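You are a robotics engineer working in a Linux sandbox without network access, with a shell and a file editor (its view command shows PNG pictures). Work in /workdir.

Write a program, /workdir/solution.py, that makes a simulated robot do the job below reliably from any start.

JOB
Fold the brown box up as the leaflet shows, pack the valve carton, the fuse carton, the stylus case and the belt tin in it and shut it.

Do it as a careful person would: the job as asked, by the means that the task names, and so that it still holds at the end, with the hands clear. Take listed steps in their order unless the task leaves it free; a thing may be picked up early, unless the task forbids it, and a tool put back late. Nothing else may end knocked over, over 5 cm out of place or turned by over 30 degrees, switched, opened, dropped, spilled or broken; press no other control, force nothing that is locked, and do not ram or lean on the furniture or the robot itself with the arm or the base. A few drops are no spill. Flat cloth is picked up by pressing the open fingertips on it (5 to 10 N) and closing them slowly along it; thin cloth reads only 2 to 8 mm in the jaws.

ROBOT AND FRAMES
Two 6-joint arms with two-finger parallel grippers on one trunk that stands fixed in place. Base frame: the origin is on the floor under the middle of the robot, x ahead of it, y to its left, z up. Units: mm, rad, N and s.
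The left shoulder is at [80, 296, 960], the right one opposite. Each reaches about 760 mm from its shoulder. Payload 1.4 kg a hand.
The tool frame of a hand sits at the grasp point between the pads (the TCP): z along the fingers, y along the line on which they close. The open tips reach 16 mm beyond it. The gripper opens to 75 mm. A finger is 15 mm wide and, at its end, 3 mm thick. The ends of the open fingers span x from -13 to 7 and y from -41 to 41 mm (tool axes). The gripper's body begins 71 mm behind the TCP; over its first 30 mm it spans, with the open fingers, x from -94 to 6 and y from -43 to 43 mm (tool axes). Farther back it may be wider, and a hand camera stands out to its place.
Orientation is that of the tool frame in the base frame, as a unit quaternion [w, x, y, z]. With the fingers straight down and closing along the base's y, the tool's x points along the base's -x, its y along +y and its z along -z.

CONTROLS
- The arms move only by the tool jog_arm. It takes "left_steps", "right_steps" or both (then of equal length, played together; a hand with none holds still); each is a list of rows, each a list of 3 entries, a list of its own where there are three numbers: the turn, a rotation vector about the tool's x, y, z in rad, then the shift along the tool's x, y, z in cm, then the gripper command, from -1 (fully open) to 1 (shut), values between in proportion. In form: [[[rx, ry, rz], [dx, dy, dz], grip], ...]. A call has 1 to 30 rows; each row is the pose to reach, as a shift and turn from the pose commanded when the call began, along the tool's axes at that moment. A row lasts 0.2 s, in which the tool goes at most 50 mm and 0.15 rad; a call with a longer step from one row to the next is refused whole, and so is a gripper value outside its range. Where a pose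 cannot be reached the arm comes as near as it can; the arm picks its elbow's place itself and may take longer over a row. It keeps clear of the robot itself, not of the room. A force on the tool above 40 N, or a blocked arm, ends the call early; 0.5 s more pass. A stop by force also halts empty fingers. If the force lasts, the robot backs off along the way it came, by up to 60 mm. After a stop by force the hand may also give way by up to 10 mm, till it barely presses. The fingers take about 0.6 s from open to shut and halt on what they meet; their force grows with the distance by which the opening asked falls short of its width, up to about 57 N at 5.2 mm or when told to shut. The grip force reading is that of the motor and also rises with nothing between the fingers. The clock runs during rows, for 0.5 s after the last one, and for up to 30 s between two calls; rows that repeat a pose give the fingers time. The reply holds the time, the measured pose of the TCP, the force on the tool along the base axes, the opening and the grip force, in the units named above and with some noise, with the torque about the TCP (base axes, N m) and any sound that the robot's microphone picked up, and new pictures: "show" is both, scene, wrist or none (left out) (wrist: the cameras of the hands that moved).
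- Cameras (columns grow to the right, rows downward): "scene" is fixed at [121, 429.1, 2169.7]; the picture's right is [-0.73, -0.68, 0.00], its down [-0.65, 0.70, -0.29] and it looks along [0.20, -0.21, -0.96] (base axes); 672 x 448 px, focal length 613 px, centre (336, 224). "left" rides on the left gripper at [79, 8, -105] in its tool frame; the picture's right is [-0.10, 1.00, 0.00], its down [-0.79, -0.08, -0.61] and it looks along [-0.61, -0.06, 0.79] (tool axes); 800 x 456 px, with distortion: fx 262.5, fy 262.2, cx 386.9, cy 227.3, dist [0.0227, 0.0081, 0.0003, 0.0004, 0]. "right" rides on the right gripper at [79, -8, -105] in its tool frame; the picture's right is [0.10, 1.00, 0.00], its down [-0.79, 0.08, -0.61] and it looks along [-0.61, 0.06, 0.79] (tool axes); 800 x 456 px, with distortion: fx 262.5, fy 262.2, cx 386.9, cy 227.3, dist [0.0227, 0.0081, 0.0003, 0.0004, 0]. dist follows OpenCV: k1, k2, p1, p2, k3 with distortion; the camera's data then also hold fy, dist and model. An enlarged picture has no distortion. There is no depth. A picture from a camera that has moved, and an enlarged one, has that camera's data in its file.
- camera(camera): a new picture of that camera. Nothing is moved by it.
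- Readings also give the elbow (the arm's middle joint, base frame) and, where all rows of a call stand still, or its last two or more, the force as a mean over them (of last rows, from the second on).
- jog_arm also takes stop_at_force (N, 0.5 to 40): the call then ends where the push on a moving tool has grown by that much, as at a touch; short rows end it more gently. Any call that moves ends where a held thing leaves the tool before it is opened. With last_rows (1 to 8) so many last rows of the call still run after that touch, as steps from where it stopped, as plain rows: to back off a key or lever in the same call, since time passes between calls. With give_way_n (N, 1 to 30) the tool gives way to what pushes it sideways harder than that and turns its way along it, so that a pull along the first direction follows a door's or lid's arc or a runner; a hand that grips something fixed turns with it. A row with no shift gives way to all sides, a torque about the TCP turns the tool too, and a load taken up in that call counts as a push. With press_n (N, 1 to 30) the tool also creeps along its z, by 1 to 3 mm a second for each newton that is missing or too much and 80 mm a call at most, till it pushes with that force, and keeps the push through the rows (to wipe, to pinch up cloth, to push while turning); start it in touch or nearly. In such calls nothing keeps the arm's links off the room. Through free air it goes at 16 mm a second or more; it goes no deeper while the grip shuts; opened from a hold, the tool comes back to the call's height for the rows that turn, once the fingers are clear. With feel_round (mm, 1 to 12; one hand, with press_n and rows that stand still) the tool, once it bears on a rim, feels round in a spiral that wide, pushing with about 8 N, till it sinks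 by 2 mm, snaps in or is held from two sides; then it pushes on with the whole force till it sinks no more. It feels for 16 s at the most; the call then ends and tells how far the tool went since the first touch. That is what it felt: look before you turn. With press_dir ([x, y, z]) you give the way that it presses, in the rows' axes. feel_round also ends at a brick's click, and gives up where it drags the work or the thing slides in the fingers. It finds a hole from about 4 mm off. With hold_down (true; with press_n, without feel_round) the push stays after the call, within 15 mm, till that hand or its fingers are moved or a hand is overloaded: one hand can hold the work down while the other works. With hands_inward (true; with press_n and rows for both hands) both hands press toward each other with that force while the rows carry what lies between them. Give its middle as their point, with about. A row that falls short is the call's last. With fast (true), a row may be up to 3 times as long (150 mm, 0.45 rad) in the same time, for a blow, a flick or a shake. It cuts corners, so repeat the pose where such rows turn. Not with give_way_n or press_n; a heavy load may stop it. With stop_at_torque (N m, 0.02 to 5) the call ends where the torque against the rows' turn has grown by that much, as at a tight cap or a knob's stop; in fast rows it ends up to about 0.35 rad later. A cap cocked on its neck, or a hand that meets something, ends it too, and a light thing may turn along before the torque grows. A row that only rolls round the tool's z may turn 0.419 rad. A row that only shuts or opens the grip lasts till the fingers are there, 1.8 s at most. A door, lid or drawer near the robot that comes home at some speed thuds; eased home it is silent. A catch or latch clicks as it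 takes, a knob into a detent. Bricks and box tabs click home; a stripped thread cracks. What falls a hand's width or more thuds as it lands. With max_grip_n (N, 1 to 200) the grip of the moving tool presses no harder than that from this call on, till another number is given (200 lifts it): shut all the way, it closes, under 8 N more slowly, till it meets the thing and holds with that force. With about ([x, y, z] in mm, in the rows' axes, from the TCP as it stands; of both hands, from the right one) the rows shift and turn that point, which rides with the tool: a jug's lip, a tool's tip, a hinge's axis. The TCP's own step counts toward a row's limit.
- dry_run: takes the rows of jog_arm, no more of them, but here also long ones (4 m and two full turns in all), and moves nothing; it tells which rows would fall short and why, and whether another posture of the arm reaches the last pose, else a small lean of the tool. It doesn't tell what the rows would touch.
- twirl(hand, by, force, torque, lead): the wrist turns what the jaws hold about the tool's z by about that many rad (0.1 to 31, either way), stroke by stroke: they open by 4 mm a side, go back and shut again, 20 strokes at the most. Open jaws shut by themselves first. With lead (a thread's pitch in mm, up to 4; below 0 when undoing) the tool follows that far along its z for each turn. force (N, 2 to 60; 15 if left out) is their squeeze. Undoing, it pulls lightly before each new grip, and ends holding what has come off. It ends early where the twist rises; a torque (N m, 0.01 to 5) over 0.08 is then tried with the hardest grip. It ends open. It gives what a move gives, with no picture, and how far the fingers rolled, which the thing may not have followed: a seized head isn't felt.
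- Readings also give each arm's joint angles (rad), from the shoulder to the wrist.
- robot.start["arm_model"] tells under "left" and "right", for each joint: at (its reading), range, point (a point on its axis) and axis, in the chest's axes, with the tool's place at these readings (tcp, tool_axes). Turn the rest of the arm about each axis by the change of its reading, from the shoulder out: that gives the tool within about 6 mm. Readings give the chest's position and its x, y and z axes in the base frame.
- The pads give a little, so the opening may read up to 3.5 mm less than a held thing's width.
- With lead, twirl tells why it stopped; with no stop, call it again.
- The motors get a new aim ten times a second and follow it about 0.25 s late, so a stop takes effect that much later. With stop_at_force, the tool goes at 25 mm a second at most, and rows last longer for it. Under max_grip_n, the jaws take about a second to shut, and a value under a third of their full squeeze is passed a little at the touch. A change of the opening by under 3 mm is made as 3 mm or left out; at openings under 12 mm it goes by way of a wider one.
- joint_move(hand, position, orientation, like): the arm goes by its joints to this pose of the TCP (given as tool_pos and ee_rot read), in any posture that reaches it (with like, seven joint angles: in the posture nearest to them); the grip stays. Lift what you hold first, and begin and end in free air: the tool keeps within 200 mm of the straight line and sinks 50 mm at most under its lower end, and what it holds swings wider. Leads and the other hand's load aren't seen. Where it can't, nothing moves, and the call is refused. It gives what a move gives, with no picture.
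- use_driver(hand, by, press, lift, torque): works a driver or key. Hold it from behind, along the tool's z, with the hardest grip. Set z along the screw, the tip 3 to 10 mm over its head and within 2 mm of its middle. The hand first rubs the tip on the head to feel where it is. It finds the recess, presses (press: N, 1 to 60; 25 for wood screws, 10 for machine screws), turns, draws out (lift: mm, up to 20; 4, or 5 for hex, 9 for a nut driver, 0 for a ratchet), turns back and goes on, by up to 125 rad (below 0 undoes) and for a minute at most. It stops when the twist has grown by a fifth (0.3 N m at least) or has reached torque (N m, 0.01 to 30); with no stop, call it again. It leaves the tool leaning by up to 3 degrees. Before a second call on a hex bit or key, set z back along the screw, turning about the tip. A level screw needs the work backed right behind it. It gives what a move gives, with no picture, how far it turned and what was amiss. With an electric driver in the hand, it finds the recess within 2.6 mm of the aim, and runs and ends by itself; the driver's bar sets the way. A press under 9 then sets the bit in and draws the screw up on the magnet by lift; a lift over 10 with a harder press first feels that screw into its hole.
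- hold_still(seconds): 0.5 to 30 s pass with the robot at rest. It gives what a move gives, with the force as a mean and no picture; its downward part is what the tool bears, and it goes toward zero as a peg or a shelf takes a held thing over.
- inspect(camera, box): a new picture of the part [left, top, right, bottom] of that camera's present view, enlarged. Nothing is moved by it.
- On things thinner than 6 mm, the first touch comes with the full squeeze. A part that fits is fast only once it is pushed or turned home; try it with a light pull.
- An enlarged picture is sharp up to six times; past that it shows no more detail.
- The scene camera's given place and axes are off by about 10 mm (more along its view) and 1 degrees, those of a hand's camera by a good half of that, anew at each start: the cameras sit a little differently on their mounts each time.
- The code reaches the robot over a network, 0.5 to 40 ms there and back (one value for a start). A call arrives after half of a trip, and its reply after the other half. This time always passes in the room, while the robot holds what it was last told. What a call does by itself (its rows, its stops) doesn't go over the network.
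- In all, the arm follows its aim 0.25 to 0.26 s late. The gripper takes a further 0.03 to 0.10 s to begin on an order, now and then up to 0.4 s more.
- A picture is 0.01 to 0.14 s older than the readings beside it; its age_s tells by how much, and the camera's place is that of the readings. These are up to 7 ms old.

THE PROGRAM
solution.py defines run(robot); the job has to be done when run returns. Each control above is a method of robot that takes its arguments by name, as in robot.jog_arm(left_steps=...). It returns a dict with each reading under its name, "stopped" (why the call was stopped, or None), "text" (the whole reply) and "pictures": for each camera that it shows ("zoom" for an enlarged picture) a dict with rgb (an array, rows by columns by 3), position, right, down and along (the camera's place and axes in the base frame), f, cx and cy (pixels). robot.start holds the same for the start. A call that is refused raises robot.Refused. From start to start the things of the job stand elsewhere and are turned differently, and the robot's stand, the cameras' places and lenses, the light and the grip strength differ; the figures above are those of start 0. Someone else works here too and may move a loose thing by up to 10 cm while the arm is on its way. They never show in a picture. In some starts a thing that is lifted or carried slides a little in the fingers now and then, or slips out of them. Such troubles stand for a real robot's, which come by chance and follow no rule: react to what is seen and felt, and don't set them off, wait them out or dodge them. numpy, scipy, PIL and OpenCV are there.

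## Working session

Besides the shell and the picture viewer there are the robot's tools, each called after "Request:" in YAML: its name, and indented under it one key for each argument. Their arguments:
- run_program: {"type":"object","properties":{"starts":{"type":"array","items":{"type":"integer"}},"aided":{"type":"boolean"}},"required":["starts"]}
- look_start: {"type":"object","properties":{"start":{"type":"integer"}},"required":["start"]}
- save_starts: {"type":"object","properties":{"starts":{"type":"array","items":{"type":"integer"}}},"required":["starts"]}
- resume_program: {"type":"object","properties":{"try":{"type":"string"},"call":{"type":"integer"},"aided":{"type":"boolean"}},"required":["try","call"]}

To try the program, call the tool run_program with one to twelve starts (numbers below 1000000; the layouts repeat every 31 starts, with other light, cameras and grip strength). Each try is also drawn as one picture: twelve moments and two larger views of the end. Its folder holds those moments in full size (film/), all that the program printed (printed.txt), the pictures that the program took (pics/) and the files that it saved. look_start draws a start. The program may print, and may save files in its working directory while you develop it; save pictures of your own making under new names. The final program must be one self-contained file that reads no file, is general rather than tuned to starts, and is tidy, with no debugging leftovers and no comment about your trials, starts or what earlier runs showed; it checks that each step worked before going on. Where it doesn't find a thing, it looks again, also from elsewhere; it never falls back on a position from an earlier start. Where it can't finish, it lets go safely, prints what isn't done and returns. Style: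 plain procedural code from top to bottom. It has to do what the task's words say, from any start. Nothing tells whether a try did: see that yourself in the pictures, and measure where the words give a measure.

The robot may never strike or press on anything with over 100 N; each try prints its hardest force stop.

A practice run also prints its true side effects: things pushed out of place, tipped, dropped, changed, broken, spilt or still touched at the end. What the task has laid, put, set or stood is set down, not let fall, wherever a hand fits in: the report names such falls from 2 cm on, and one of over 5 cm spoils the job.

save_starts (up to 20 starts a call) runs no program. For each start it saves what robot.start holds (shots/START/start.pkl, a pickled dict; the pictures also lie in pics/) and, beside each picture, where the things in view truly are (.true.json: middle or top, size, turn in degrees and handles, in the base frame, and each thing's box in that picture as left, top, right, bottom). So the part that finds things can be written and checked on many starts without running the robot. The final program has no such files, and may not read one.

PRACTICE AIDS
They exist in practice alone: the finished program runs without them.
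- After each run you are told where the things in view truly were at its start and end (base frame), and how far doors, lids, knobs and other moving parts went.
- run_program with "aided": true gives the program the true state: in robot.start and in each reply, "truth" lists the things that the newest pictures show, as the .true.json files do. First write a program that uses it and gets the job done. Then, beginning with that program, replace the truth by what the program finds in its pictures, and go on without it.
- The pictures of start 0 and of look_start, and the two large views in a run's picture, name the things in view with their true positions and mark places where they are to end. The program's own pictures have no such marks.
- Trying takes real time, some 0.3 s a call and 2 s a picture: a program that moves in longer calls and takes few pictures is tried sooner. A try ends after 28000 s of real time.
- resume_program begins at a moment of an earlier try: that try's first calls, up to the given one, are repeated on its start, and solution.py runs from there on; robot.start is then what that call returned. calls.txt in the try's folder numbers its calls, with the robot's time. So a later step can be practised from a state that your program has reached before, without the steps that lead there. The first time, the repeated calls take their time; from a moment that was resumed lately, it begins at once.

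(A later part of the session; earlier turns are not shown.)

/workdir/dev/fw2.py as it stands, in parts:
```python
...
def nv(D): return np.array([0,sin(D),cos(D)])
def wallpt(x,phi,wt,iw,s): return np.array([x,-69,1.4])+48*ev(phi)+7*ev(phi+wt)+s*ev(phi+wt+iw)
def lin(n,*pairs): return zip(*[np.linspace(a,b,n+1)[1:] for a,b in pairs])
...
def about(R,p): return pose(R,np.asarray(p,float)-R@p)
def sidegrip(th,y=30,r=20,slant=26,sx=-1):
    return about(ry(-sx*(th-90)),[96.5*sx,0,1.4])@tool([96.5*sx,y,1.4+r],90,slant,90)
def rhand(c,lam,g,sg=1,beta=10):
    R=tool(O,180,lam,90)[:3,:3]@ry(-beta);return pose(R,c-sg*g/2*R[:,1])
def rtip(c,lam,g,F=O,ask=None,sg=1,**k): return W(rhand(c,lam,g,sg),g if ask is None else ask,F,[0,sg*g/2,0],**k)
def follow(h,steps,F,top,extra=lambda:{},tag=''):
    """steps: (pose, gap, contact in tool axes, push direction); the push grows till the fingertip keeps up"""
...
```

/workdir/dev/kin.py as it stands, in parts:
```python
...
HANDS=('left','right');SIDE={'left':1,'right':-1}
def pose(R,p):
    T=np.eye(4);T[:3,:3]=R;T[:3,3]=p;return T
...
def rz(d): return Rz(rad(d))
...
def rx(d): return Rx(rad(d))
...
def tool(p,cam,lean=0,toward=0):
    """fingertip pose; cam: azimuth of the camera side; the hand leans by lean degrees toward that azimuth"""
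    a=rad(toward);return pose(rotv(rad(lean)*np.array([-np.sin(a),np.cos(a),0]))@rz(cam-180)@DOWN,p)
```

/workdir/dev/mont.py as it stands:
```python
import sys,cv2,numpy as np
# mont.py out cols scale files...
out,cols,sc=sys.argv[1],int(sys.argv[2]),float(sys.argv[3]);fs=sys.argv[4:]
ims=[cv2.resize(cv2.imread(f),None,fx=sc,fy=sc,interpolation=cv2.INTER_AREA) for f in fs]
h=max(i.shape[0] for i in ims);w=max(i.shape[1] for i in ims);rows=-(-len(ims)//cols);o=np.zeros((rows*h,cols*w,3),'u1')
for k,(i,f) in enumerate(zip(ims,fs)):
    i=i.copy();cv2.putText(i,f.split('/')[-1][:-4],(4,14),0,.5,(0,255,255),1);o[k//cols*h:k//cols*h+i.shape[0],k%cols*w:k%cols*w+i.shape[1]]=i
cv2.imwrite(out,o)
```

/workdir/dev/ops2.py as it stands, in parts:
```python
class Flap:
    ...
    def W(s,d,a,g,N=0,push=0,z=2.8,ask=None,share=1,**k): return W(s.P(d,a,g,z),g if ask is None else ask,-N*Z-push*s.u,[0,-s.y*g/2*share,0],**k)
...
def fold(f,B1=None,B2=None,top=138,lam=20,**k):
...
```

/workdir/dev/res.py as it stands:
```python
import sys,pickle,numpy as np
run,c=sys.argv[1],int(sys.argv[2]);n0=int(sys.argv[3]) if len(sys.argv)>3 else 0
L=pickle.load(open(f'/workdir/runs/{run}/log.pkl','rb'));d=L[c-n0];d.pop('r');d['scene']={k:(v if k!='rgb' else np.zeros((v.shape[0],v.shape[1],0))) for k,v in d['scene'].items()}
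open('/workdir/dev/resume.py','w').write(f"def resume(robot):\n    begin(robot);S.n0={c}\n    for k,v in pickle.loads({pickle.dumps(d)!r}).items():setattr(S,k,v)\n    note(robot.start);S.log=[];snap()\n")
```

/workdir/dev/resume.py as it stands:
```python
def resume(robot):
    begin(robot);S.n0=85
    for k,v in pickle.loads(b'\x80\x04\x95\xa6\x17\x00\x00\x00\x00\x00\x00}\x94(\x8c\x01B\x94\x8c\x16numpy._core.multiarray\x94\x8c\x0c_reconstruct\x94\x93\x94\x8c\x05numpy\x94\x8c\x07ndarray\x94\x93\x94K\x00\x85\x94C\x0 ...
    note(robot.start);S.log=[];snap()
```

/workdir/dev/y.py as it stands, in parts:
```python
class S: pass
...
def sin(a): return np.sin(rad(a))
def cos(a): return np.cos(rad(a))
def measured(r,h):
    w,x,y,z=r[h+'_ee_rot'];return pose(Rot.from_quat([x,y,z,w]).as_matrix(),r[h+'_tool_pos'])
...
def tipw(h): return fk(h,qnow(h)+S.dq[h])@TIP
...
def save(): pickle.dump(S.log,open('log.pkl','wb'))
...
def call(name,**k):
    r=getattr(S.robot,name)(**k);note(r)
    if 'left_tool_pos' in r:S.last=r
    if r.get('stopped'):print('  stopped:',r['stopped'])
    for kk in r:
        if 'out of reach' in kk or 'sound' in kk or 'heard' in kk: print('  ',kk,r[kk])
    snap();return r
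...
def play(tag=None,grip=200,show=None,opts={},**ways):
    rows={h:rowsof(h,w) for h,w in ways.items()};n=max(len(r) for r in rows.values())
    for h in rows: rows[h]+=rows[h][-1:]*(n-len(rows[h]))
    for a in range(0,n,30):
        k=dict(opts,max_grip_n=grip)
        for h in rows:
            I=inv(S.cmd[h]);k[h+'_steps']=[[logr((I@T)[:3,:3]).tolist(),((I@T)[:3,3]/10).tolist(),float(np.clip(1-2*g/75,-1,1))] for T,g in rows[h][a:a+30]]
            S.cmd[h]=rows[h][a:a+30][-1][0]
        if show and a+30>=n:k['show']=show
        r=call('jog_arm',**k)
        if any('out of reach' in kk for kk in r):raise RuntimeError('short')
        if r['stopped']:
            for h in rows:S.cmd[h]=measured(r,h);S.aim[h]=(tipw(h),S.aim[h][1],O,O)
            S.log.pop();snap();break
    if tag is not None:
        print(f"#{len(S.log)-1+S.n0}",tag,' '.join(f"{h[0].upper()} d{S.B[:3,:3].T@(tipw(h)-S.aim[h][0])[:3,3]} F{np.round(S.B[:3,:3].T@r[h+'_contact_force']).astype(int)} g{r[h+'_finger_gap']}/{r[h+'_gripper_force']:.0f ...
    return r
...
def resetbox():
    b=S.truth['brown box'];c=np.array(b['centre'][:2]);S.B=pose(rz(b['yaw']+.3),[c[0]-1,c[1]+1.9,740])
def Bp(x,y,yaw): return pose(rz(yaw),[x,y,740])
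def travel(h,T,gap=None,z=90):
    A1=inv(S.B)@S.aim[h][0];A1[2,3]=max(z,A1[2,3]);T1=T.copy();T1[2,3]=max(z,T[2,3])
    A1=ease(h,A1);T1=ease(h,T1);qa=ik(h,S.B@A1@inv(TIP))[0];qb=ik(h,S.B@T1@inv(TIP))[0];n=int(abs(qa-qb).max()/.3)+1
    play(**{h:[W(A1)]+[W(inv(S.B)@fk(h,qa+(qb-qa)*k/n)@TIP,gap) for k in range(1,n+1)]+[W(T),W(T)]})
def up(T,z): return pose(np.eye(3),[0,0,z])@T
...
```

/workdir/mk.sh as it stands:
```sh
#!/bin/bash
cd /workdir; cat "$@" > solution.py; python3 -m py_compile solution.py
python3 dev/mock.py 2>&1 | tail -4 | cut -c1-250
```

Request:
resume_program:
  try: "027_start2"
  call: 85
  aided: true

```text
start 2: the program ran to its end; ended at 287 s after 47 calls; force stops 0; side effects: spares box inner is still touched; picture: runs/033_start2/film.png
truly, at the start (base frame, mm): brown box middle [432.0, 160.0, 741.0], turned 8.0 degrees; valve carton middle [302.0, -117.0, 762.0], turned -84.0 degrees; brown box inside top [432.0, 162.0, 743.0], turned 8.0 degrees; fuse carton middle [371.0, -142.0, 762.0], turned -99.0 degrees; stylus case middle [442.0, -107.0, 760.0], turned -78.0 degrees; belt tin middle [516.0, -137.0, 759.0], turned -90.0 degrees; brown box left side middle [313.0, 143.0, 741.0], turned to 0.0 degrees (shut 90.0, open 0.0); brown box left front ear middle [327.0, 49.0, 741.0], turned to -0.0 degrees (shut 90.0, open 0.0); brown box left back ear middle [300.0, 235.0, 741.0], turned to 0.0 degrees (shut 90.0, open 0.0); brown box front wall middle [446.0, 68.0, 741.0], turned to -0.0 degrees (shut 90.0, open 0.0); brown box wall top middle [449.0, 40.0, 741.0], turned to -0.0 degrees (shut 90.0, open 0.0); brown box back wall middle [419.0, 252.0, 741.0], turned to -0.0 degrees (shut 90.0, open 0.0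); brown box inner wall middle [453.0, 14.0, 741.0], turned to -0.0 degrees (shut 90.0, open 0.0); brown box left lid wing middle [298.0, 327.0, 741.0], turned to 0.0 degrees (shut 90.0, open 0.0); putty tin middle [520.0, -375.0, 757.0], turned -100.0 degrees; brown box lid middle [407.0, 339.0, 741.0], turned to -0.0 degrees (shut 90.0, open 0.0)
truly, at the end (base frame, mm): brown box middle [409.0, 162.0, 742.0], turned -22.0 degrees; valve carton middle [302.0, -117.0, 762.0], turned -84.0 degrees; brown box inside top [410.0, 163.0, 743.0], turned -22.0 degrees; fuse carton middle [371.0, -142.0, 762.0], turned -99.0 degrees; stylus case middle [442.0, -107.0, 760.0], turned -78.0 degrees; belt tin middle [516.0, -137.0, 759.0], turned -90.0 degrees; brown box inner wall middle [382.0, 94.0, 800.0], turned to 30.7 degrees (shut 90.0, open 0.0); brown box wall top middle [374.0, 74.0, 784.0], turned to 62.1 degrees (shut 90.0, open 0.0); brown box front wall middle [378.0, 85.0, 761.0], turned to 55.4 degrees (shut 90.0, open 0.0); brown box left front ear middle [314.0, 123.0, 772.0], turned to 78.8 degrees (shut 90.0, open 0.0); brown box left back ear middle [365.0, 257.0, 771.0], turned to 78.0 degrees (shut 90.0, open 0.0); brown box left side middle [314.0, 200.0, 765.0], turned to 76.4 degrees (shut 90.0, open 0.0); brown box right front ear middle [451.0, 68.0, 771.0], turned to 78.8 degrees (shut 90.0, open 0.0); brown box right side middle [504.0, 124.0, 765.0], turned to 76.9 degrees (shut 90.0, open 0.0); brown box back wall middle [444.0, 248.0, 742.0], turned to -0.1 degrees (shut 90.0, open 0.0); brown box right back ear middle [507.0, 200.0, 771.0], turned to 77.5 degrees (shut 90.0, open 0.0)
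truly, parts that move: brown box left side turns from 90 (shut) to 0 (open) degrees: 0 at the start, 0 to 91.9 on the way, 76.4 at the end; brown box left front ear turns from 90 (shut) to 0 (open) degrees: -0 at the start, -0 to 96.7 on the way, 78.8 at the end; brown box left back ear turns from 90 (shut) to 0 (open) degrees: 0 at the start, 0 to 78.3 on the way, 78 at the end; brown box front wall turns from 90 (shut) to 0 (open) degrees: -0 at the start, -1.2 to 90.9 on the way, 55.4 at the end; brown box wall top turns from 90 (shut) to 0 (open) degrees: -0 at the start, -0 to 98.8 on the way, 62.1 at the end; brown box back wall turns from 90 (shut) to 0 (open) degrees: -0 at the start, -0.6 to 2.6 on the way, -0.1 at the end; brown box inner wall turns from 90 (shut) to 0 (open) degrees: -0 at the start, -0 to 58 on the way, 30.7 at the end; brown box left lid wing turns from 90 (shut) to 0 (open) degrees: 0 at the start, 0 to 1.2 on the way, 1.2 at the end
0 R d[-0.1  0.1 -0.6] F[ 1 -2 -1] g75.1/0  LS66 box390,170,761,y-20,t5
#91 under R d[1.1 0.7 2.8] F[-3 -6  2] g75.1/0  LS72 RS77 FW5 WT3 IW2 box391,174,771,y-18,t6
#92 down L d[ 1.2 -6.6 -2.2] F[ 0  4 14] g2.2/50 R d[ 6.3 -0.5  1.7] F[ 1 -2 -2] g75.1/1  LS89 RB78 FW20 WT8 IW6 BW3 box395,161,744,y-19,t3
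   FW F6.0 lag0 e[ 4.4 -1.6  0.4]  LF81 FW25
   FW F6.0 lag-11 e[5.  5.  9.7]  LS92 LF88 FW40 WT1 IW1 box395,161,747,y-19,t3
   FW F5.1 lag-4 e[4.1 1.8 4.3] 
   FW F4.8 lag1 e[ 4.  -1.8  0.4]  FW42
   FW F4.9 lag7 e[ 4.3 -6.  -2.8] 
   FW F5.4 lag6 e[ 3.9 -5.2 -2.3]  FW44
   FW F5.9 lag6 e[ 4.6 -5.3 -2.3] 
   FW F6.4 lag5 e[ 4.4 -4.4 -1.5] 
   FW F6.8 lag8 e[ 5.  -7.6 -3.6]  FW50
   FW F7.6 lag5 e[ 5.3 -5.2 -1.4]  FW55
   FW F8.1 lag3 e[ 5.2 -2.9  0.2]  RF80 FW61
   FW F8.4 lag4 e[ 5.4 -3.9 -0.5]  RS75 RF83 FW71 box397,163,747,y-18,t3
   FW F8.8 lag1 e[ 6.2 -1.1 -0.1]  RF89 FW89
#106 back R d[-0.2 -0.1  0.1] F[ 0 -1  1] g9.6/0  RF78 FW37 box395,162,743,y-19,t2
   up F1.0 lag-5 e[1.  2.5 3.9]  FW49
   up F0.6 lag1 e[ 0.4 -0.9 -0.9]  FW55
   up F0.7 lag4 e[-0.1 -2.9 -3.2]  RF80 FW63
   up F1.2 lag4 e[-0.6 -3.6 -3.4]  RS73 RF84 FW73
   up F1.7 lag4 e[ 0.1 -4.  -4.5]  RF87 FW84
   up F2.6 lag3 e[ 0.3 -4.4 -5.1]  LF90 RF92 FW91 WT8 IW6
   WT F4.0 lag3 e[-0.9 -5.  -4.2]  WT12 IW9
   WT F5.6 lag2 e[-0.7 -5.  -4.8]  LF94 RF96 WT20 IW12
   WT F6.8 lag-1 e[-1.6 -3.5 -5.3]  LF96 RF100 WT33
   WT F6.2 lag-2 e[-1.5 -5.3 -6.2]  RS75 RF103 WT43 box396,164,743,y-19,t1
   WT F5.5 lag-2 e[-1.6 -7.  -5.6]  RS77 RF105 WT51 BW1
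   WT F5.0 lag-2 e[-1.6 -8.5 -5. ]  RS80 RF108 WT59 box396,164,741,y-19,t0
   WT F4.6 lag-1 e[-1.2 -9.3 -1.9]  RS82 WT65
   WT F4.5 lag-3 e[-1.5 -8.8 -2.9]  RS88 RF106 WT80
   WT F4.1 lag-4 e[-0.7 -8.9 -1.7]  RS91 RF100 WT90
   IW F3.7 lag-1 e[-0.6 -5.2  0.1]  LF90 RF94 WT97 IW10
   IW F3.6 lag0 e[-0.2 -2.1  0.8]  WT98 IW14
   IW F3.6 lag3 e[ 0.6 -0.6  4.1]  RF91
  stopped: stopped in row 2 (right hand): the held thing left the tool; the commanded pose is now the measured one
   IW F3.9 lag7 e[1.2 0.4 8.4]  IW23
  stopped: stopped in row 2 (right hand): the held thing left the tool; the commanded pose is now the measured one
   IW F4.5 lag7 e[1.4 0.2 7.5]  IW25
   IW F5.1 lag2 e[ 2.7 -2.2  3.6]  IW27
#130 squeeze R d[-0.1  2.5  5.9] F[ 0 -5  6] g18.1/48  RF90 IW58
#131 open R d[-0.3 -5.3 -8.1] F[ 5 11  0] g24.4/0  RS77 LF88 RF81 FW61 WT63 IW30 box396,162,743,y-19,t1
#132 off L d[19.7  2.  19.6] F[4 0 0] g29.6/0  LS76 LF79 RF79 FW55 box409,162,742,y-22,t0
```

```bash
cd /workdir && ls runs/033_start2/pics | grep png | tr '\n' ' '; P=runs/033_start2/pics; F=$(ls $P/*_right.png | head -4); python3 dev/mont.py pics/m.png 2 0.8 $F
```

```text
159_right.png 166_right.png 167_right.png 168_right.png 169_left.png 169_scene.png 
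```

View /workdir/pics/m.png

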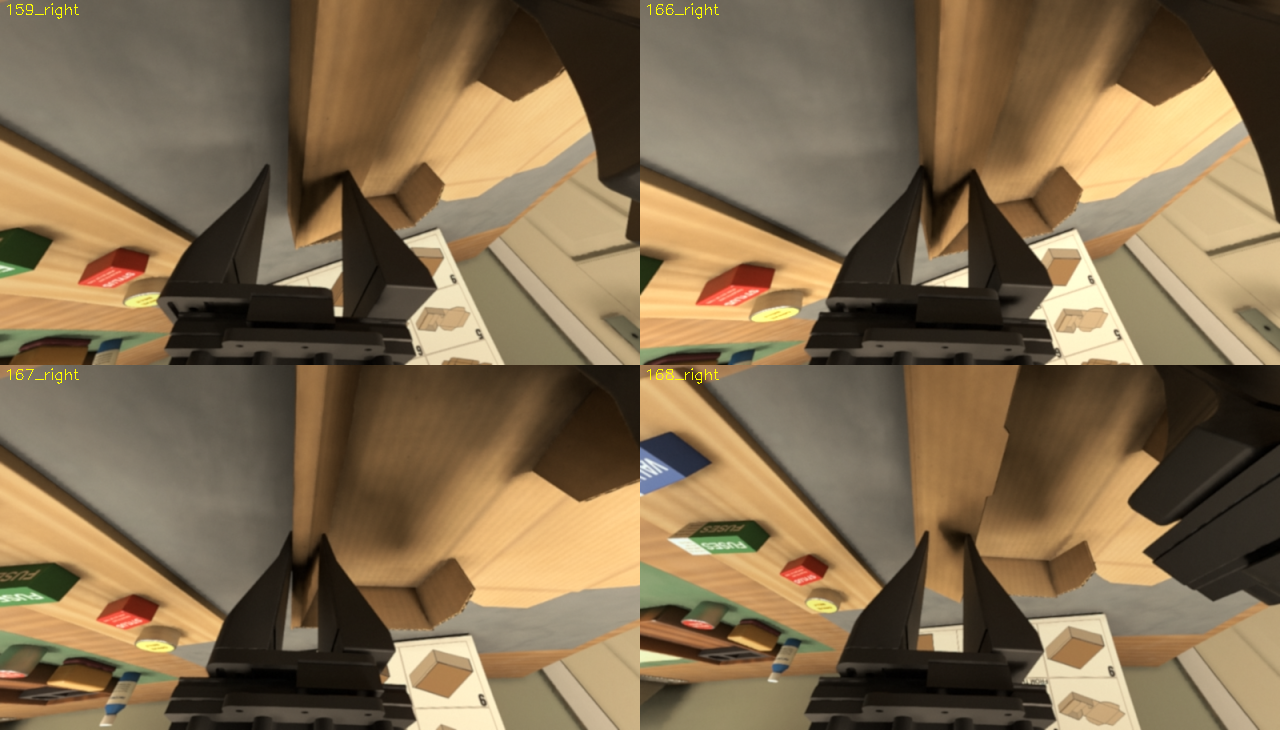

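```bash
cd /workdir
python3 - <<'E'
s=open('dev/y.py').read()
s=s.replace("for h in rows:S.cmd[h]=measured(r,h);S.aim[h]=(tipw(h),S.aim[h][1],O,O)","for h in HANDS:S.cmd[h]=measured(r,h);S.aim[h]=(tipw(h),S.aim[h][1],O,O)")
open('dev/y.py','w').write(s)
E
grep -n "" runs/033_start2/calls.txt | sed -n '118,128p'; grep -n "#\|WT F\|IW F" runs/033_start2/printed.txt | wc -l; python3 - <<'E'
import pickle
L=pickle.load(open('/workdir/runs/033_start2/log.pkl','rb'))
for i,d in enumerate(L):
    t=d['truth']
    if i>34:print(i+85,d['r'].get('time'),d['r'].get('stopped'),t['brown box wall top']['now'],t['brown box inner wall']['now'],d['aim']['right'][1])
E
```

```text
118:118 270.7 s jog_arm
119:119 271.6 s jog_arm
120:120 272.5 s jog_arm
121:121 273.4 s jog_arm
122:122 273.5 s camera
123:123 274.4 s jog_arm
124:124 275.4 s jog_arm
125:125 276.3 s jog_arm
126:126 277.9 s jog_arm
127:127 279.5 s jog_arm
128:128 280.5 s jog_arm
23
120 272.5 None 79.5 11.6 50
121 273.4 None 90.3 11.1 50
122 273.4 None 90.3 11.1 50
123 274.4 None 96.7 9.7 44.0
124 275.4 None 98.3 13.8 40.0
125 276.3 None 98.6 15.3 36.0
126 277.9 stopped in row 2 (right hand): the held thing left the tool; the commanded pose is now the measured one 98.4 23.2 32.0
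127 279.5 stopped in row 2 (right hand): the held thing left the tool; the commanded pose is now the measured one 98.2 24.8 32.0
128 280.5 None 98.8 26.6 32.0
129 280.5 None 98.8 26.6 32.0
130 282.6 None 98.4 58.0 0
131 284.9 None 62.6 30.5 25
132 287.3 None 62.1 30.7 25
```

```bash
cd /workdir && python3 dev/res.py 033_start2 121 85 && cat > dev/e15.py <<'E'
def run(robot):
    resume(robot);x=5
    P=lambda y,z:np.array([x,y,z]);top=lambda a,b,c,s:wallpt(x,a,b,c,s)-1.4*nv(a+b+c)
    step=lambda c,l,g,sg,n:(rhand(c,l,g,sg),g,[0,sg*g/2,0],n)
    L=lambda N,Fy=0,**k:W(sidegrip(92),f=np.array([0,-Fy,-N]),**k)
    try:
        F=follow('right',[step(top(90,95,c,28),-15,50,1,nv(185+c*.5)) for c in (15,25,35)],4,12,tag='IW')
        c=top(90,95,35,28)
        play('narrow',right=[rtip(c,l,g,F*nv(200)) for l,g in lin(4,(-15,-5),(50,37))])
        F=follow('right',[step(P(-34,z),-5,37,1,-Z) for z in (24,18,12,6,3)],F,16,tag='plunge')
        call('camera',camera='right')
        mid=lambda g,z,l,D,ask:W(rhand(np.array([x,-70.4+g/2,z]),l,0),ask,np.array([0,0,-D]))
        play('squeeze',right=[mid(g,4,-3,0,0) for g in (37,30,20,10,10,10,10)],show='wrist')
        play('open',right=[W(rhand(np.array([x,-65.5,10]),0,0),25,n=3),W(rhand(np.array([x,-65.5,80]),0,0),v=15)],show='wrist')
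        play('off',left=[L(0,n=2),W(sidegrip(88),30,n=3),W(up(sidegrip(88),60),v=15)],show='both')
    finally: save()
E
./mk.sh dev/kin.py dev/y.py dev/ops2.py dev/fw2.py dev/resume.py dev/e15.py
```

```text
mock ok 12 calls 44 rows
```

Request:
resume_program:
  try: "033_start2"
  call: 121
  aided: true

```text
start 2: the program ran to its end; ended at 290 s after 14 calls; force stops 0; side effects: none; picture: runs/034_start2/film.png
truly, at the start (base frame, mm): brown box middle [432.0, 160.0, 741.0], turned 8.0 degrees; valve carton middle [302.0, -117.0, 762.0], turned -84.0 degrees; brown box inside top [432.0, 162.0, 743.0], turned 8.0 degrees; fuse carton middle [371.0, -142.0, 762.0], turned -99.0 degrees; stylus case middle [442.0, -107.0, 760.0], turned -78.0 degrees; belt tin middle [516.0, -137.0, 759.0], turned -90.0 degrees; brown box left side middle [313.0, 143.0, 741.0], turned to 0.0 degrees (shut 90.0, open 0.0); brown box left front ear middle [327.0, 49.0, 741.0], turned to -0.0 degrees (shut 90.0, open 0.0); brown box left back ear middle [300.0, 235.0, 741.0], turned to 0.0 degrees (shut 90.0, open 0.0); brown box front wall middle [446.0, 68.0, 741.0], turned to -0.0 degrees (shut 90.0, open 0.0); brown box wall top middle [449.0, 40.0, 741.0], turned to -0.0 degrees (shut 90.0, open 0.0); brown box back wall middle [419.0, 252.0, 741.0], turned to -0.0 degrees (shut 90.0, open 0.0); brown box inner wall middle [453.0, 14.0, 741.0], turned to -0.0 degrees (shut 90.0, open 0.0); brown box left lid wing middle [298.0, 327.0, 741.0], turned to 0.0 degrees (shut 90.0, open 0.0); putty tin middle [520.0, -375.0, 757.0], turned -100.0 degrees; brown box lid middle [407.0, 339.0, 741.0], turned to -0.0 degrees (shut 90.0, open 0.0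)
truly, at the end (base frame, mm): brown box middle [395.0, 164.0, 741.0], turned -19.0 degrees; valve carton middle [302.0, -117.0, 762.0], turned -84.0 degrees; brown box inside top [395.0, 166.0, 743.0], turned -19.0 degrees; fuse carton middle [371.0, -142.0, 762.0], turned -99.0 degrees; stylus case middle [442.0, -107.0, 760.0], turned -78.0 degrees; belt tin middle [516.0, -137.0, 759.0], turned -90.0 degrees; brown box wall top middle [373.0, 102.0, 790.0], turned to 79.2 degrees (shut 90.0, open 0.0); brown box inner wall middle [374.0, 105.0, 767.0], turned to 99.8 degrees (shut 90.0, open 0.0); brown box front wall middle [372.0, 98.0, 766.0], turned to 89.5 degrees (shut 90.0, open 0.0); brown box left side middle [304.0, 195.0, 766.0], turned to 91.3 degrees (shut 90.0, open 0.0); brown box left back ear middle [352.0, 254.0, 765.0], turned to 78.0 degrees (shut 90.0, open 0.0); brown box right front ear middle [437.0, 79.0, 766.0], turned to 89.6 degrees (shut 90.0, open 0.0); brown box left front ear middle [310.0, 123.0, 765.0], turned to 89.6 degrees (shut 90.0, open 0.0); brown box right side middle [487.0, 132.0, 766.0], turned to 88.7 degrees (shut 90.0, open 0.0); brown box back wall middle [425.0, 252.0, 742.0], turned to 0.1 degrees (shut 90.0, open 0.0); brown box right back ear middle [485.0, 208.0, 766.0], turned to 77.5 degrees (shut 90.0, open 0.0)
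truly, parts that move: brown box left side turns from 90 (shut) to 0 (open) degrees: 0 at the start, 0 to 91.9 on the way, 91.3 at the end; brown box left front ear turns from 90 (shut) to 0 (open) degrees: -0 at the start, -0 to 96.7 on the way, 89.6 at the end; brown box left back ear turns from 90 (shut) to 0 (open) degrees: 0 at the start, 0 to 78.3 on the way, 78 at the end; brown box front wall turns from 90 (shut) to 0 (open) degrees: -0 at the start, -1.2 to 90.9 on the way, 89.5 at the end; brown box wall top turns from 90 (shut) to 0 (open) degrees: -0 at the start, -0 to 99 on the way, 79.2 at the end; brown box back wall turns from 90 (shut) to 0 (open) degrees: -0 at the start, -0.6 to 2.6 on the way, 0.1 at the end; brown box inner wall turns from 90 (shut) to 0 (open) degrees: -0 at the start, -0 to 109.4 on the way, 99.8 at the end; brown box left lid wing turns from 90 (shut) to 0 (open) degrees: 0 at the start, 0 to 1.2 on the way, 1.2 at the end
   IW F4.0 lag-3 e[-0.5 -7.3 -1.5]  LS91 RS91 LF92 LB78 RF92 RB78 FW91 WT98 IW11 box396,164,741,y-19,t0
   IW F3.7 lag1 e[-0.  -3.4  2. ] 
   IW F3.8 lag3 e[1.7 0.1 3.1]  IW15
#125 narrow R d[ 2.  -0.5  2.8] F[-4 -9  5] g36.6/1 
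   plunge F4.0 lag10 e[ 0.2 -3.1  9.7]  IW17
   plunge F5.5 lag5 e[ 0.2 -2.8  4.7]  IW26
   plunge F6.2 lag-3 e[ 0.2 -3.6 -3.3]  IW41
   plunge F5.7 lag-10 e[ 0.1 -3.3 -9.7]  IW46
   plunge F4.2 lag-3 e[-0.5 -2.9 -3. ]  LF90 RF90
   plunge F3.8 lag-0 e[-0.2 -3.  -0. ] 
#133 squeeze R d[ 0.9 -4.  -0.9] F[1 5 0] g8.9/50  RS88 WT71 IW109
#134 open R d[ 0.7 -2.8 -3.3] F[ 0 -1  0] g24.8/0  WT79 IW100
#135 off L d[ 0.7 -1.2  1.5] F[ 2  1 -2] g29.6/0
```

```bash
cd /workdir
python3 dev/res.py 034_start2 135 121 && cat > dev/e16.py <<'E'
def run(robot):
    resume(robot);resetbox()
    try:
        T=rhand(np.array([5,-64.5,51]),0,0);T=T@pose(rz(0),O)
        play(right=[W(up(T,20),0,n=4),W(T,n=4)]);play('press',right=[W(T,f=-22*Z,n=8),W(T,f=-22*Z,n=2)],show='wrist');play('up',right=[W(T,n=4),W(up(T,60))],show='wrist')
        travel('right',tool([120,-380,150],180));resetbox()
        fold(Flap('LW',[-92.2,195],180,41,270),Bp(335,165,-19),N=20,tilts=(18,30))
        fold(Flap('RW',[92.2,195],0,41,270),None,None,lam=14,tilts=(20,36),N=18)
        fold(Flap('FL',[-10,246],90,39.6,180),None,Bp(385,150,-19),lam=25,tilts=(18,30),N=20)
    finally: save()
E
./mk.sh dev/kin.py dev/y.py dev/ops2.py dev/fw2.py dev/resume.py dev/e16.py
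```

```text
  File "/workdir/solution.py", line 76, in command
    if e<-.03:raise RuntimeError(f'ik short {h} {e:.2f} {T[:3,3]} {deg(q)}')
              ^^^^^^^^^^^^^^^^^^^^^^^^^^^^^^^^^^^^^^^^^^^^^^^^^^^^^^^^^^^^^^
RuntimeError: ik short right -0.10 [376.1 108.2 851. ] [51.  73.  13.8 89.8 99.4 69.5]
```

```bash
cd /workdir && sed -i 's/T=rhand(np.array(\[5,-64.5,51\]),0,0);T=T@pose(rz(0),O)/T=rhand(np.array([5,-64.5,51]),-10,0)/; s/W(up(T,60))\]/W(up(T,35))]/' dev/e16.py && ./mk.sh dev/kin.py dev/y.py dev/ops2.py dev/fw2.py dev/resume.py dev/e16.py
```

```text
  File "/workdir/solution.py", line 76, in command
    if e<-.03:raise RuntimeError(f'ik short {h} {e:.2f} {T[:3,3]} {deg(q)}')
              ^^^^^^^^^^^^^^^^^^^^^^^^^^^^^^^^^^^^^^^^^^^^^^^^^^^^^^^^^^^^^^
RuntimeError: ik short left -0.03 [337.  370.6 765.8] [ -9.2  65.5  69.   89.9 110.6  70.2]
```

```bash
cd /workdir && sed -i 's/Bp(335,165,-19),N=20/Bp(322,155,-22),N=20/' dev/e16.py && ./mk.sh dev/kin.py dev/y.py dev/ops2.py dev/fw2.py dev/resume.py dev/e16.py
```

```text
mock ok 67 calls 557 rows
```

Request:
resume_program:
  try: "034_start2"
  call: 135
  aided: true

```text
start 2: the program ran to its end; ended at 438 s after 67 calls; force stops 0; side effects: none; picture: runs/035_start2/film.png
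truly, at the start (base frame, mm): brown box middle [432.0, 160.0, 741.0], turned 8.0 degrees; valve carton middle [302.0, -117.0, 762.0], turned -84.0 degrees; brown box inside top [432.0, 162.0, 743.0], turned 8.0 degrees; fuse carton middle [371.0, -142.0, 762.0], turned -99.0 degrees; stylus case middle [442.0, -107.0, 760.0], turned -78.0 degrees; belt tin middle [516.0, -137.0, 759.0], turned -90.0 degrees; brown box left side middle [313.0, 143.0, 741.0], turned to 0.0 degrees (shut 90.0, open 0.0); brown box left front ear middle [327.0, 49.0, 741.0], turned to -0.0 degrees (shut 90.0, open 0.0); brown box left back ear middle [300.0, 235.0, 741.0], turned to 0.0 degrees (shut 90.0, open 0.0); brown box front wall middle [446.0, 68.0, 741.0], turned to -0.0 degrees (shut 90.0, open 0.0); brown box wall top middle [449.0, 40.0, 741.0], turned to -0.0 degrees (shut 90.0, open 0.0); brown box back wall middle [419.0, 252.0, 741.0], turned to -0.0 degrees (shut 90.0, open 0.0); brown box inner wall middle [453.0, 14.0, 741.0], turned to -0.0 degrees (shut 90.0, open 0.0); brown box left lid wing middle [298.0, 327.0, 741.0], turned to 0.0 degrees (shut 90.0, open 0.0); putty tin middle [520.0, -375.0, 757.0], turned -100.0 degrees; brown box lid middle [407.0, 339.0, 741.0], turned to -0.0 degrees (shut 90.0, open 0.0)
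truly, at the end (base frame, mm): brown box middle [375.0, 150.0, 742.0], turned -20.0 degrees; valve carton middle [302.0, -117.0, 762.0], turned -84.0 degrees; brown box inside top [376.0, 152.0, 743.0], turned -20.0 degrees; fuse carton middle [371.0, -142.0, 762.0], turned -99.0 degrees; stylus case middle [442.0, -107.0, 760.0], turned -78.0 degrees; belt tin middle [516.0, -137.0, 759.0], turned -90.0 degrees; brown box lid flap middle [461.0, 384.0, 761.0], turned to 77.3 degrees (shut 90.0, open 0.0); brown box lid middle [437.0, 320.0, 742.0], turned to -0.0 degrees (shut 90.0, open 0.0); brown box right lid wing middle [528.0, 290.0, 759.0], turned to 77.3 degrees (shut 90.0, open 0.0); brown box left lid wing middle [348.0, 356.0, 759.0], turned to 75.5 degrees (shut 90.0, open 0.0); brown box back wall middle [407.0, 238.0, 742.0], turned to -0.0 degrees (shut 90.0, open 0.0); order board middle [416.0, -127.0, 745.0], turned -90.0 degrees; brown box right back ear middle [466.0, 193.0, 766.0], turned to 77.2 degrees (shut 90.0, open 0.0); brown box left back ear middle [334.0, 241.0, 765.0], turned to 77.7 degrees (shut 90.0, open 0.0); putty tin middle [520.0, -375.0, 757.0], turned -100.0 degrees; brown box right side middle [466.0, 117.0, 766.0], turned to 88.9 degrees (shut 90.0, open 0.0)
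truly, parts that move: brown box left side turns from 90 (shut) to 0 (open) degrees: 0 at the start, 0 to 91.4 on the way, 90.9 at the end; brown box left front ear turns from 90 (shut) to 0 (open) degrees: -0 at the start, -0 to 95.9 on the way, 89.6 at the end; brown box left back ear turns from 90 (shut) to 0 (open) degrees: 0 at the start, 0 to 78.1 on the way, 77.7 at the end; brown box front wall turns from 90 (shut) to 0 (open) degrees: -0 at the start, -0 to 90.8 on the way, 89.4 at the end; brown box wall top turns from 90 (shut) to 0 (open) degrees: -0 at the start, -0 to 99 on the way, 83.6 at the end; brown box back wall turns from 90 (shut) to 0 (open) degrees: -0 at the start, -0.2 to 0.6 on the way, -0 at the end; brown box inner wall turns from 90 (shut) to 0 (open) degrees: -0 at the start, -0 to 109.4 on the way, 95.5 at the end; brown box left lid wing turns from 90 (shut) to 0 (open) degrees: 0 at the start, 0 to 75.5 on the way, 75.5 at the end
   heard click, click
#137 press R d[-2.1 -3.9 -5.7] F[-1 -2 21] g0.0/39  LS91 RS89 LF90 LB78 RF90 RB78 FW90 WT83 IW96 box395,164,741,y-19,t0
#138 up R d[-1.   0.6 -0.3] F[ 1 -1 -1] g0.0/39 
#144 close L d[-4.2 -0.8 -2.5] F[-4  2 17] g69.9/14 
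#145 tilt th34 L d[-3.1 -1.4 -3.3] F[ 1  3 14] g55.5/0 
#146 back L d[-9.8  1.  -2. ] F[ 0  2 19] g74.7/0 
#147 close L d[-6.5 -1.  -2.3] F[-4  2 18] g61.8/14 
#148 tilt th70 L d[-8.6 -3.  -4.1] F[-7 -3 15] g47.7/2 
#149 back L d[-15.   -0.2  -1.1] F[-1  5 20] g74.7/0  box397,161,742,y-20,t0
#152 shut L d[1.9 0.1 2.4] F[ 0 -1  0] g2.2/51  box401,163,748,y-20,t4
#153 carry L d[5.4 0.3 1.5] F[ 3  2 -1] g2.2/50  box334,154,748,y-22,t4
#154 fold L d[-0.4  0.5  1.2] F[-5 -2  2] g2.2/50  box336,155,746,y-24,t3
#156 fold L d[ 0.5 -0.3  0.8] F[-3 -1  0] g2.2/50 
#158 fold L d[-0.4 -0.5  0.8] F[-2  0  1] g2.2/50 
#161 off L d[-0.3  0.5  0.2] F[ 3  0 -2] g30.3/0  box327,156,742,y-22,t0
#165 close L d[-3.8 -0.  -4.9] F[ 4  0 15] g62.2/11 
#166 tilt th37 L d[-2.7  1.5 -5.2] F[ 2  3 16] g54.4/0  RW25
#167 back L d[ 2.8 -0.  -4.8] F[-1 -2 16] g74.7/0  RW13
#168 close L d[-3.2  0.6 -4.4] F[ 1 -1 14] g55.9/13 
#169 tilt th83 L d[ 0.5  2.  -5.2] F[ 5 -3 14] g41.8/1  RW64 box324,155,742,y-21,t0
#170 back L d[ 3.9  0.6 -4.8] F[ 0  0 16] g74.4/0  RW31 box319,155,742,y-19,t0
#173 shut L d[-3.4  0.5  2.6] F[-2 -1  0] g2.6/12  RW74 box320,153,742,y-19,t0
#174 fold L d[0.9 1.4 2.3] F[0 0 3] g2.6/12  RW138 box325,150,742,y-19,t0
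#176 fold L d[0.6 1.  2.9] F[0 2 2] g2.6/13 
#178 fold L d[0.6 0.8 2.8] F[1 0 3] g2.6/12  box327,149,742,y-19,t0
#181 off L d[ 1.5 -0.1  2.6] F[ 9  3 -2] g29.6/0  RW77
#185 close L d[-0.8 -0.  -3.8] F[ 0  4 17] g65.1/13  box328,151,742,y-19,t0
#186 tilt th35 L d[ 0.5 -1.2 -2.6] F[ 0  4 17] g60.7/7  FL34
#187 back L d[-0.7  3.7 -3.5] F[ 0  2 17] g74.7/0  FL11
#188 close L d[-0.1  2.2 -3.6] F[ 4  6 16] g62.5/13 
#189 tilt th72 L d[ 1.7  1.  -2.3] F[ 2  3 18] g50.0/5  FL64
#190 back L d[ 0.1  5.7 -3. ] F[-2  2 17] g74.7/0  FL30
#193 shut L d[-1.7 -5.   2. ] F[-1 -1  0] g3.0/10  FL61 box319,146,741,y-19,t0
#194 fold L d[-1.  -0.2  1.4] F[0 0 3] g3.0/10  FL137 box318,155,742,y-19,t0
#196 fold L d[-2.  -0.9  1.5] F[-1  0  2] g3.0/10 
#198 fold L d[-0.8 -0.9  2. ] F[4 0 1] g3.0/10 
#200 carry L d[-1.7 -1.4  0.8] F[-8 -4  1] g3.0/10  FL85 box374,150,742,y-20,t0
#202 off L d[0.4 0.3 0.5] F[ 1  1 -2] g30.0/0  FL77
```

```bash
cd /workdir
python3 dev/res.py 035_start2 202 135 && cat > dev/lid.py <<'E'
def el(D): return np.array([0,cos(D),sin(D)])
def nl(D): return np.array([0,-sin(D),cos(D)])
def lidpt(x,bw,lid,s): return np.array([x,69,1.4])+48*el(bw)+s*el(bw+lid)-1.4*nl(bw+lid)
def lhand(c,lam,g,beta=15): return rhand(c,lam,g,1,beta)
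def ltip(c,lam,g,F=O,**k): return W(lhand(c,lam,g),g,F,[0,g/2,0],**k)
def lidup(x=-40):
    T=rhand(np.array([0,-65.5,30]),0,0,beta=18);travel('right',up(T,38),40,z=60);play('grip',right=[W(T,v=12),W(T),W(T,0),W(T,n=3)])
    P=lambda y,z:np.array([x,y,z]);travel('left',lhand(P(285,30),45,75),75)
    tilt=about(rx(7),[0,-70,0]);play('tilt',right=[W(tilt@T,n=5),W(tilt@T,n=2)],left=[ltip(P(280,8),45,75,n=5)])
    play('under',left=[ltip(P(226,8),45,75,v=8)]);play('down',right=[W(T,n=5),W(T,f=-10*Z,n=3)])
    step=lambda c,l,g,n:(lhand(c,l,g),g,[0,g/2,0],n)
    follow('left',[step(lidpt(x,a,b,108),l,75,nl(a+b)) for a,b,l in list(lin(9,(0,90),(5,10),(45,35)))+list(lin(2,(90,90),(10,22),(35,35)))],1.5,5,tag='BW')
    play('back',left=[ltip(lidpt(x,a,b,108),l,75) for a,b,l in lin(8,(90,40),(22,0),(35,45))])
    play('let',right=[W(T,n=2),W(T,30,n=3),W(up(T,40),v=15)])
    T=rhand(np.array([10,-64,51]),-40,0,beta=5);play('hold',right=[W(up(T,15),0,n=6),W(T,n=4),W(T,f=-12*Z,n=4)])
    follow('left',[step(lidpt(x,a,b,108),l,75,nl(a+b)) for a,b,l in list(lin(5,(45,90),(5,22),(45,35)))+list(lin(3,(90,90),(22,46),(35,35)))],1,5,tag='LID')
    play(left=[ltip(lidpt(x,90,46,105),35,0,2*nl(136),n=5)]);call('camera',camera='right')
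    follow('left',[step(lidpt(x,a,b,105),l,0,nl(a+b)) for a,b,l in lin(4,(90,80),(46,88),(35,28))],2,8,tag='in');call('camera',camera='right')
    play('away',right=[W(T,n=2),W(T@pose(np.eye(3),[0,0,-35]),v=8)],show='wrist')
    follow('left',[step(lidpt(x,a,b,105),28,0,nl(a+b)) for a,b in lin(3,(80,90),(88,92))],3,12,tag='shut')
    play('press',left=[ltip(lidpt(x,90,90,105),28,0,np.array([0,-4,-18]),n=8)],show='both')
    play('off',left=[ltip(lidpt(x,90,90,105),28,0,n=5),ltip(lidpt(x,90,90,105)+[0,0,110],28,0,v=12)],show='both')
E
cat > dev/e17.py <<'E'
def run(robot):
    resume(robot);resetbox()
    try: lidup()
    finally: save()
E
./mk.sh dev/kin.py dev/y.py dev/ops2.py dev/fw2.py dev/lid.py dev/resume.py dev/e17.py
```

```text
mock ok 39 calls 176 rows
```

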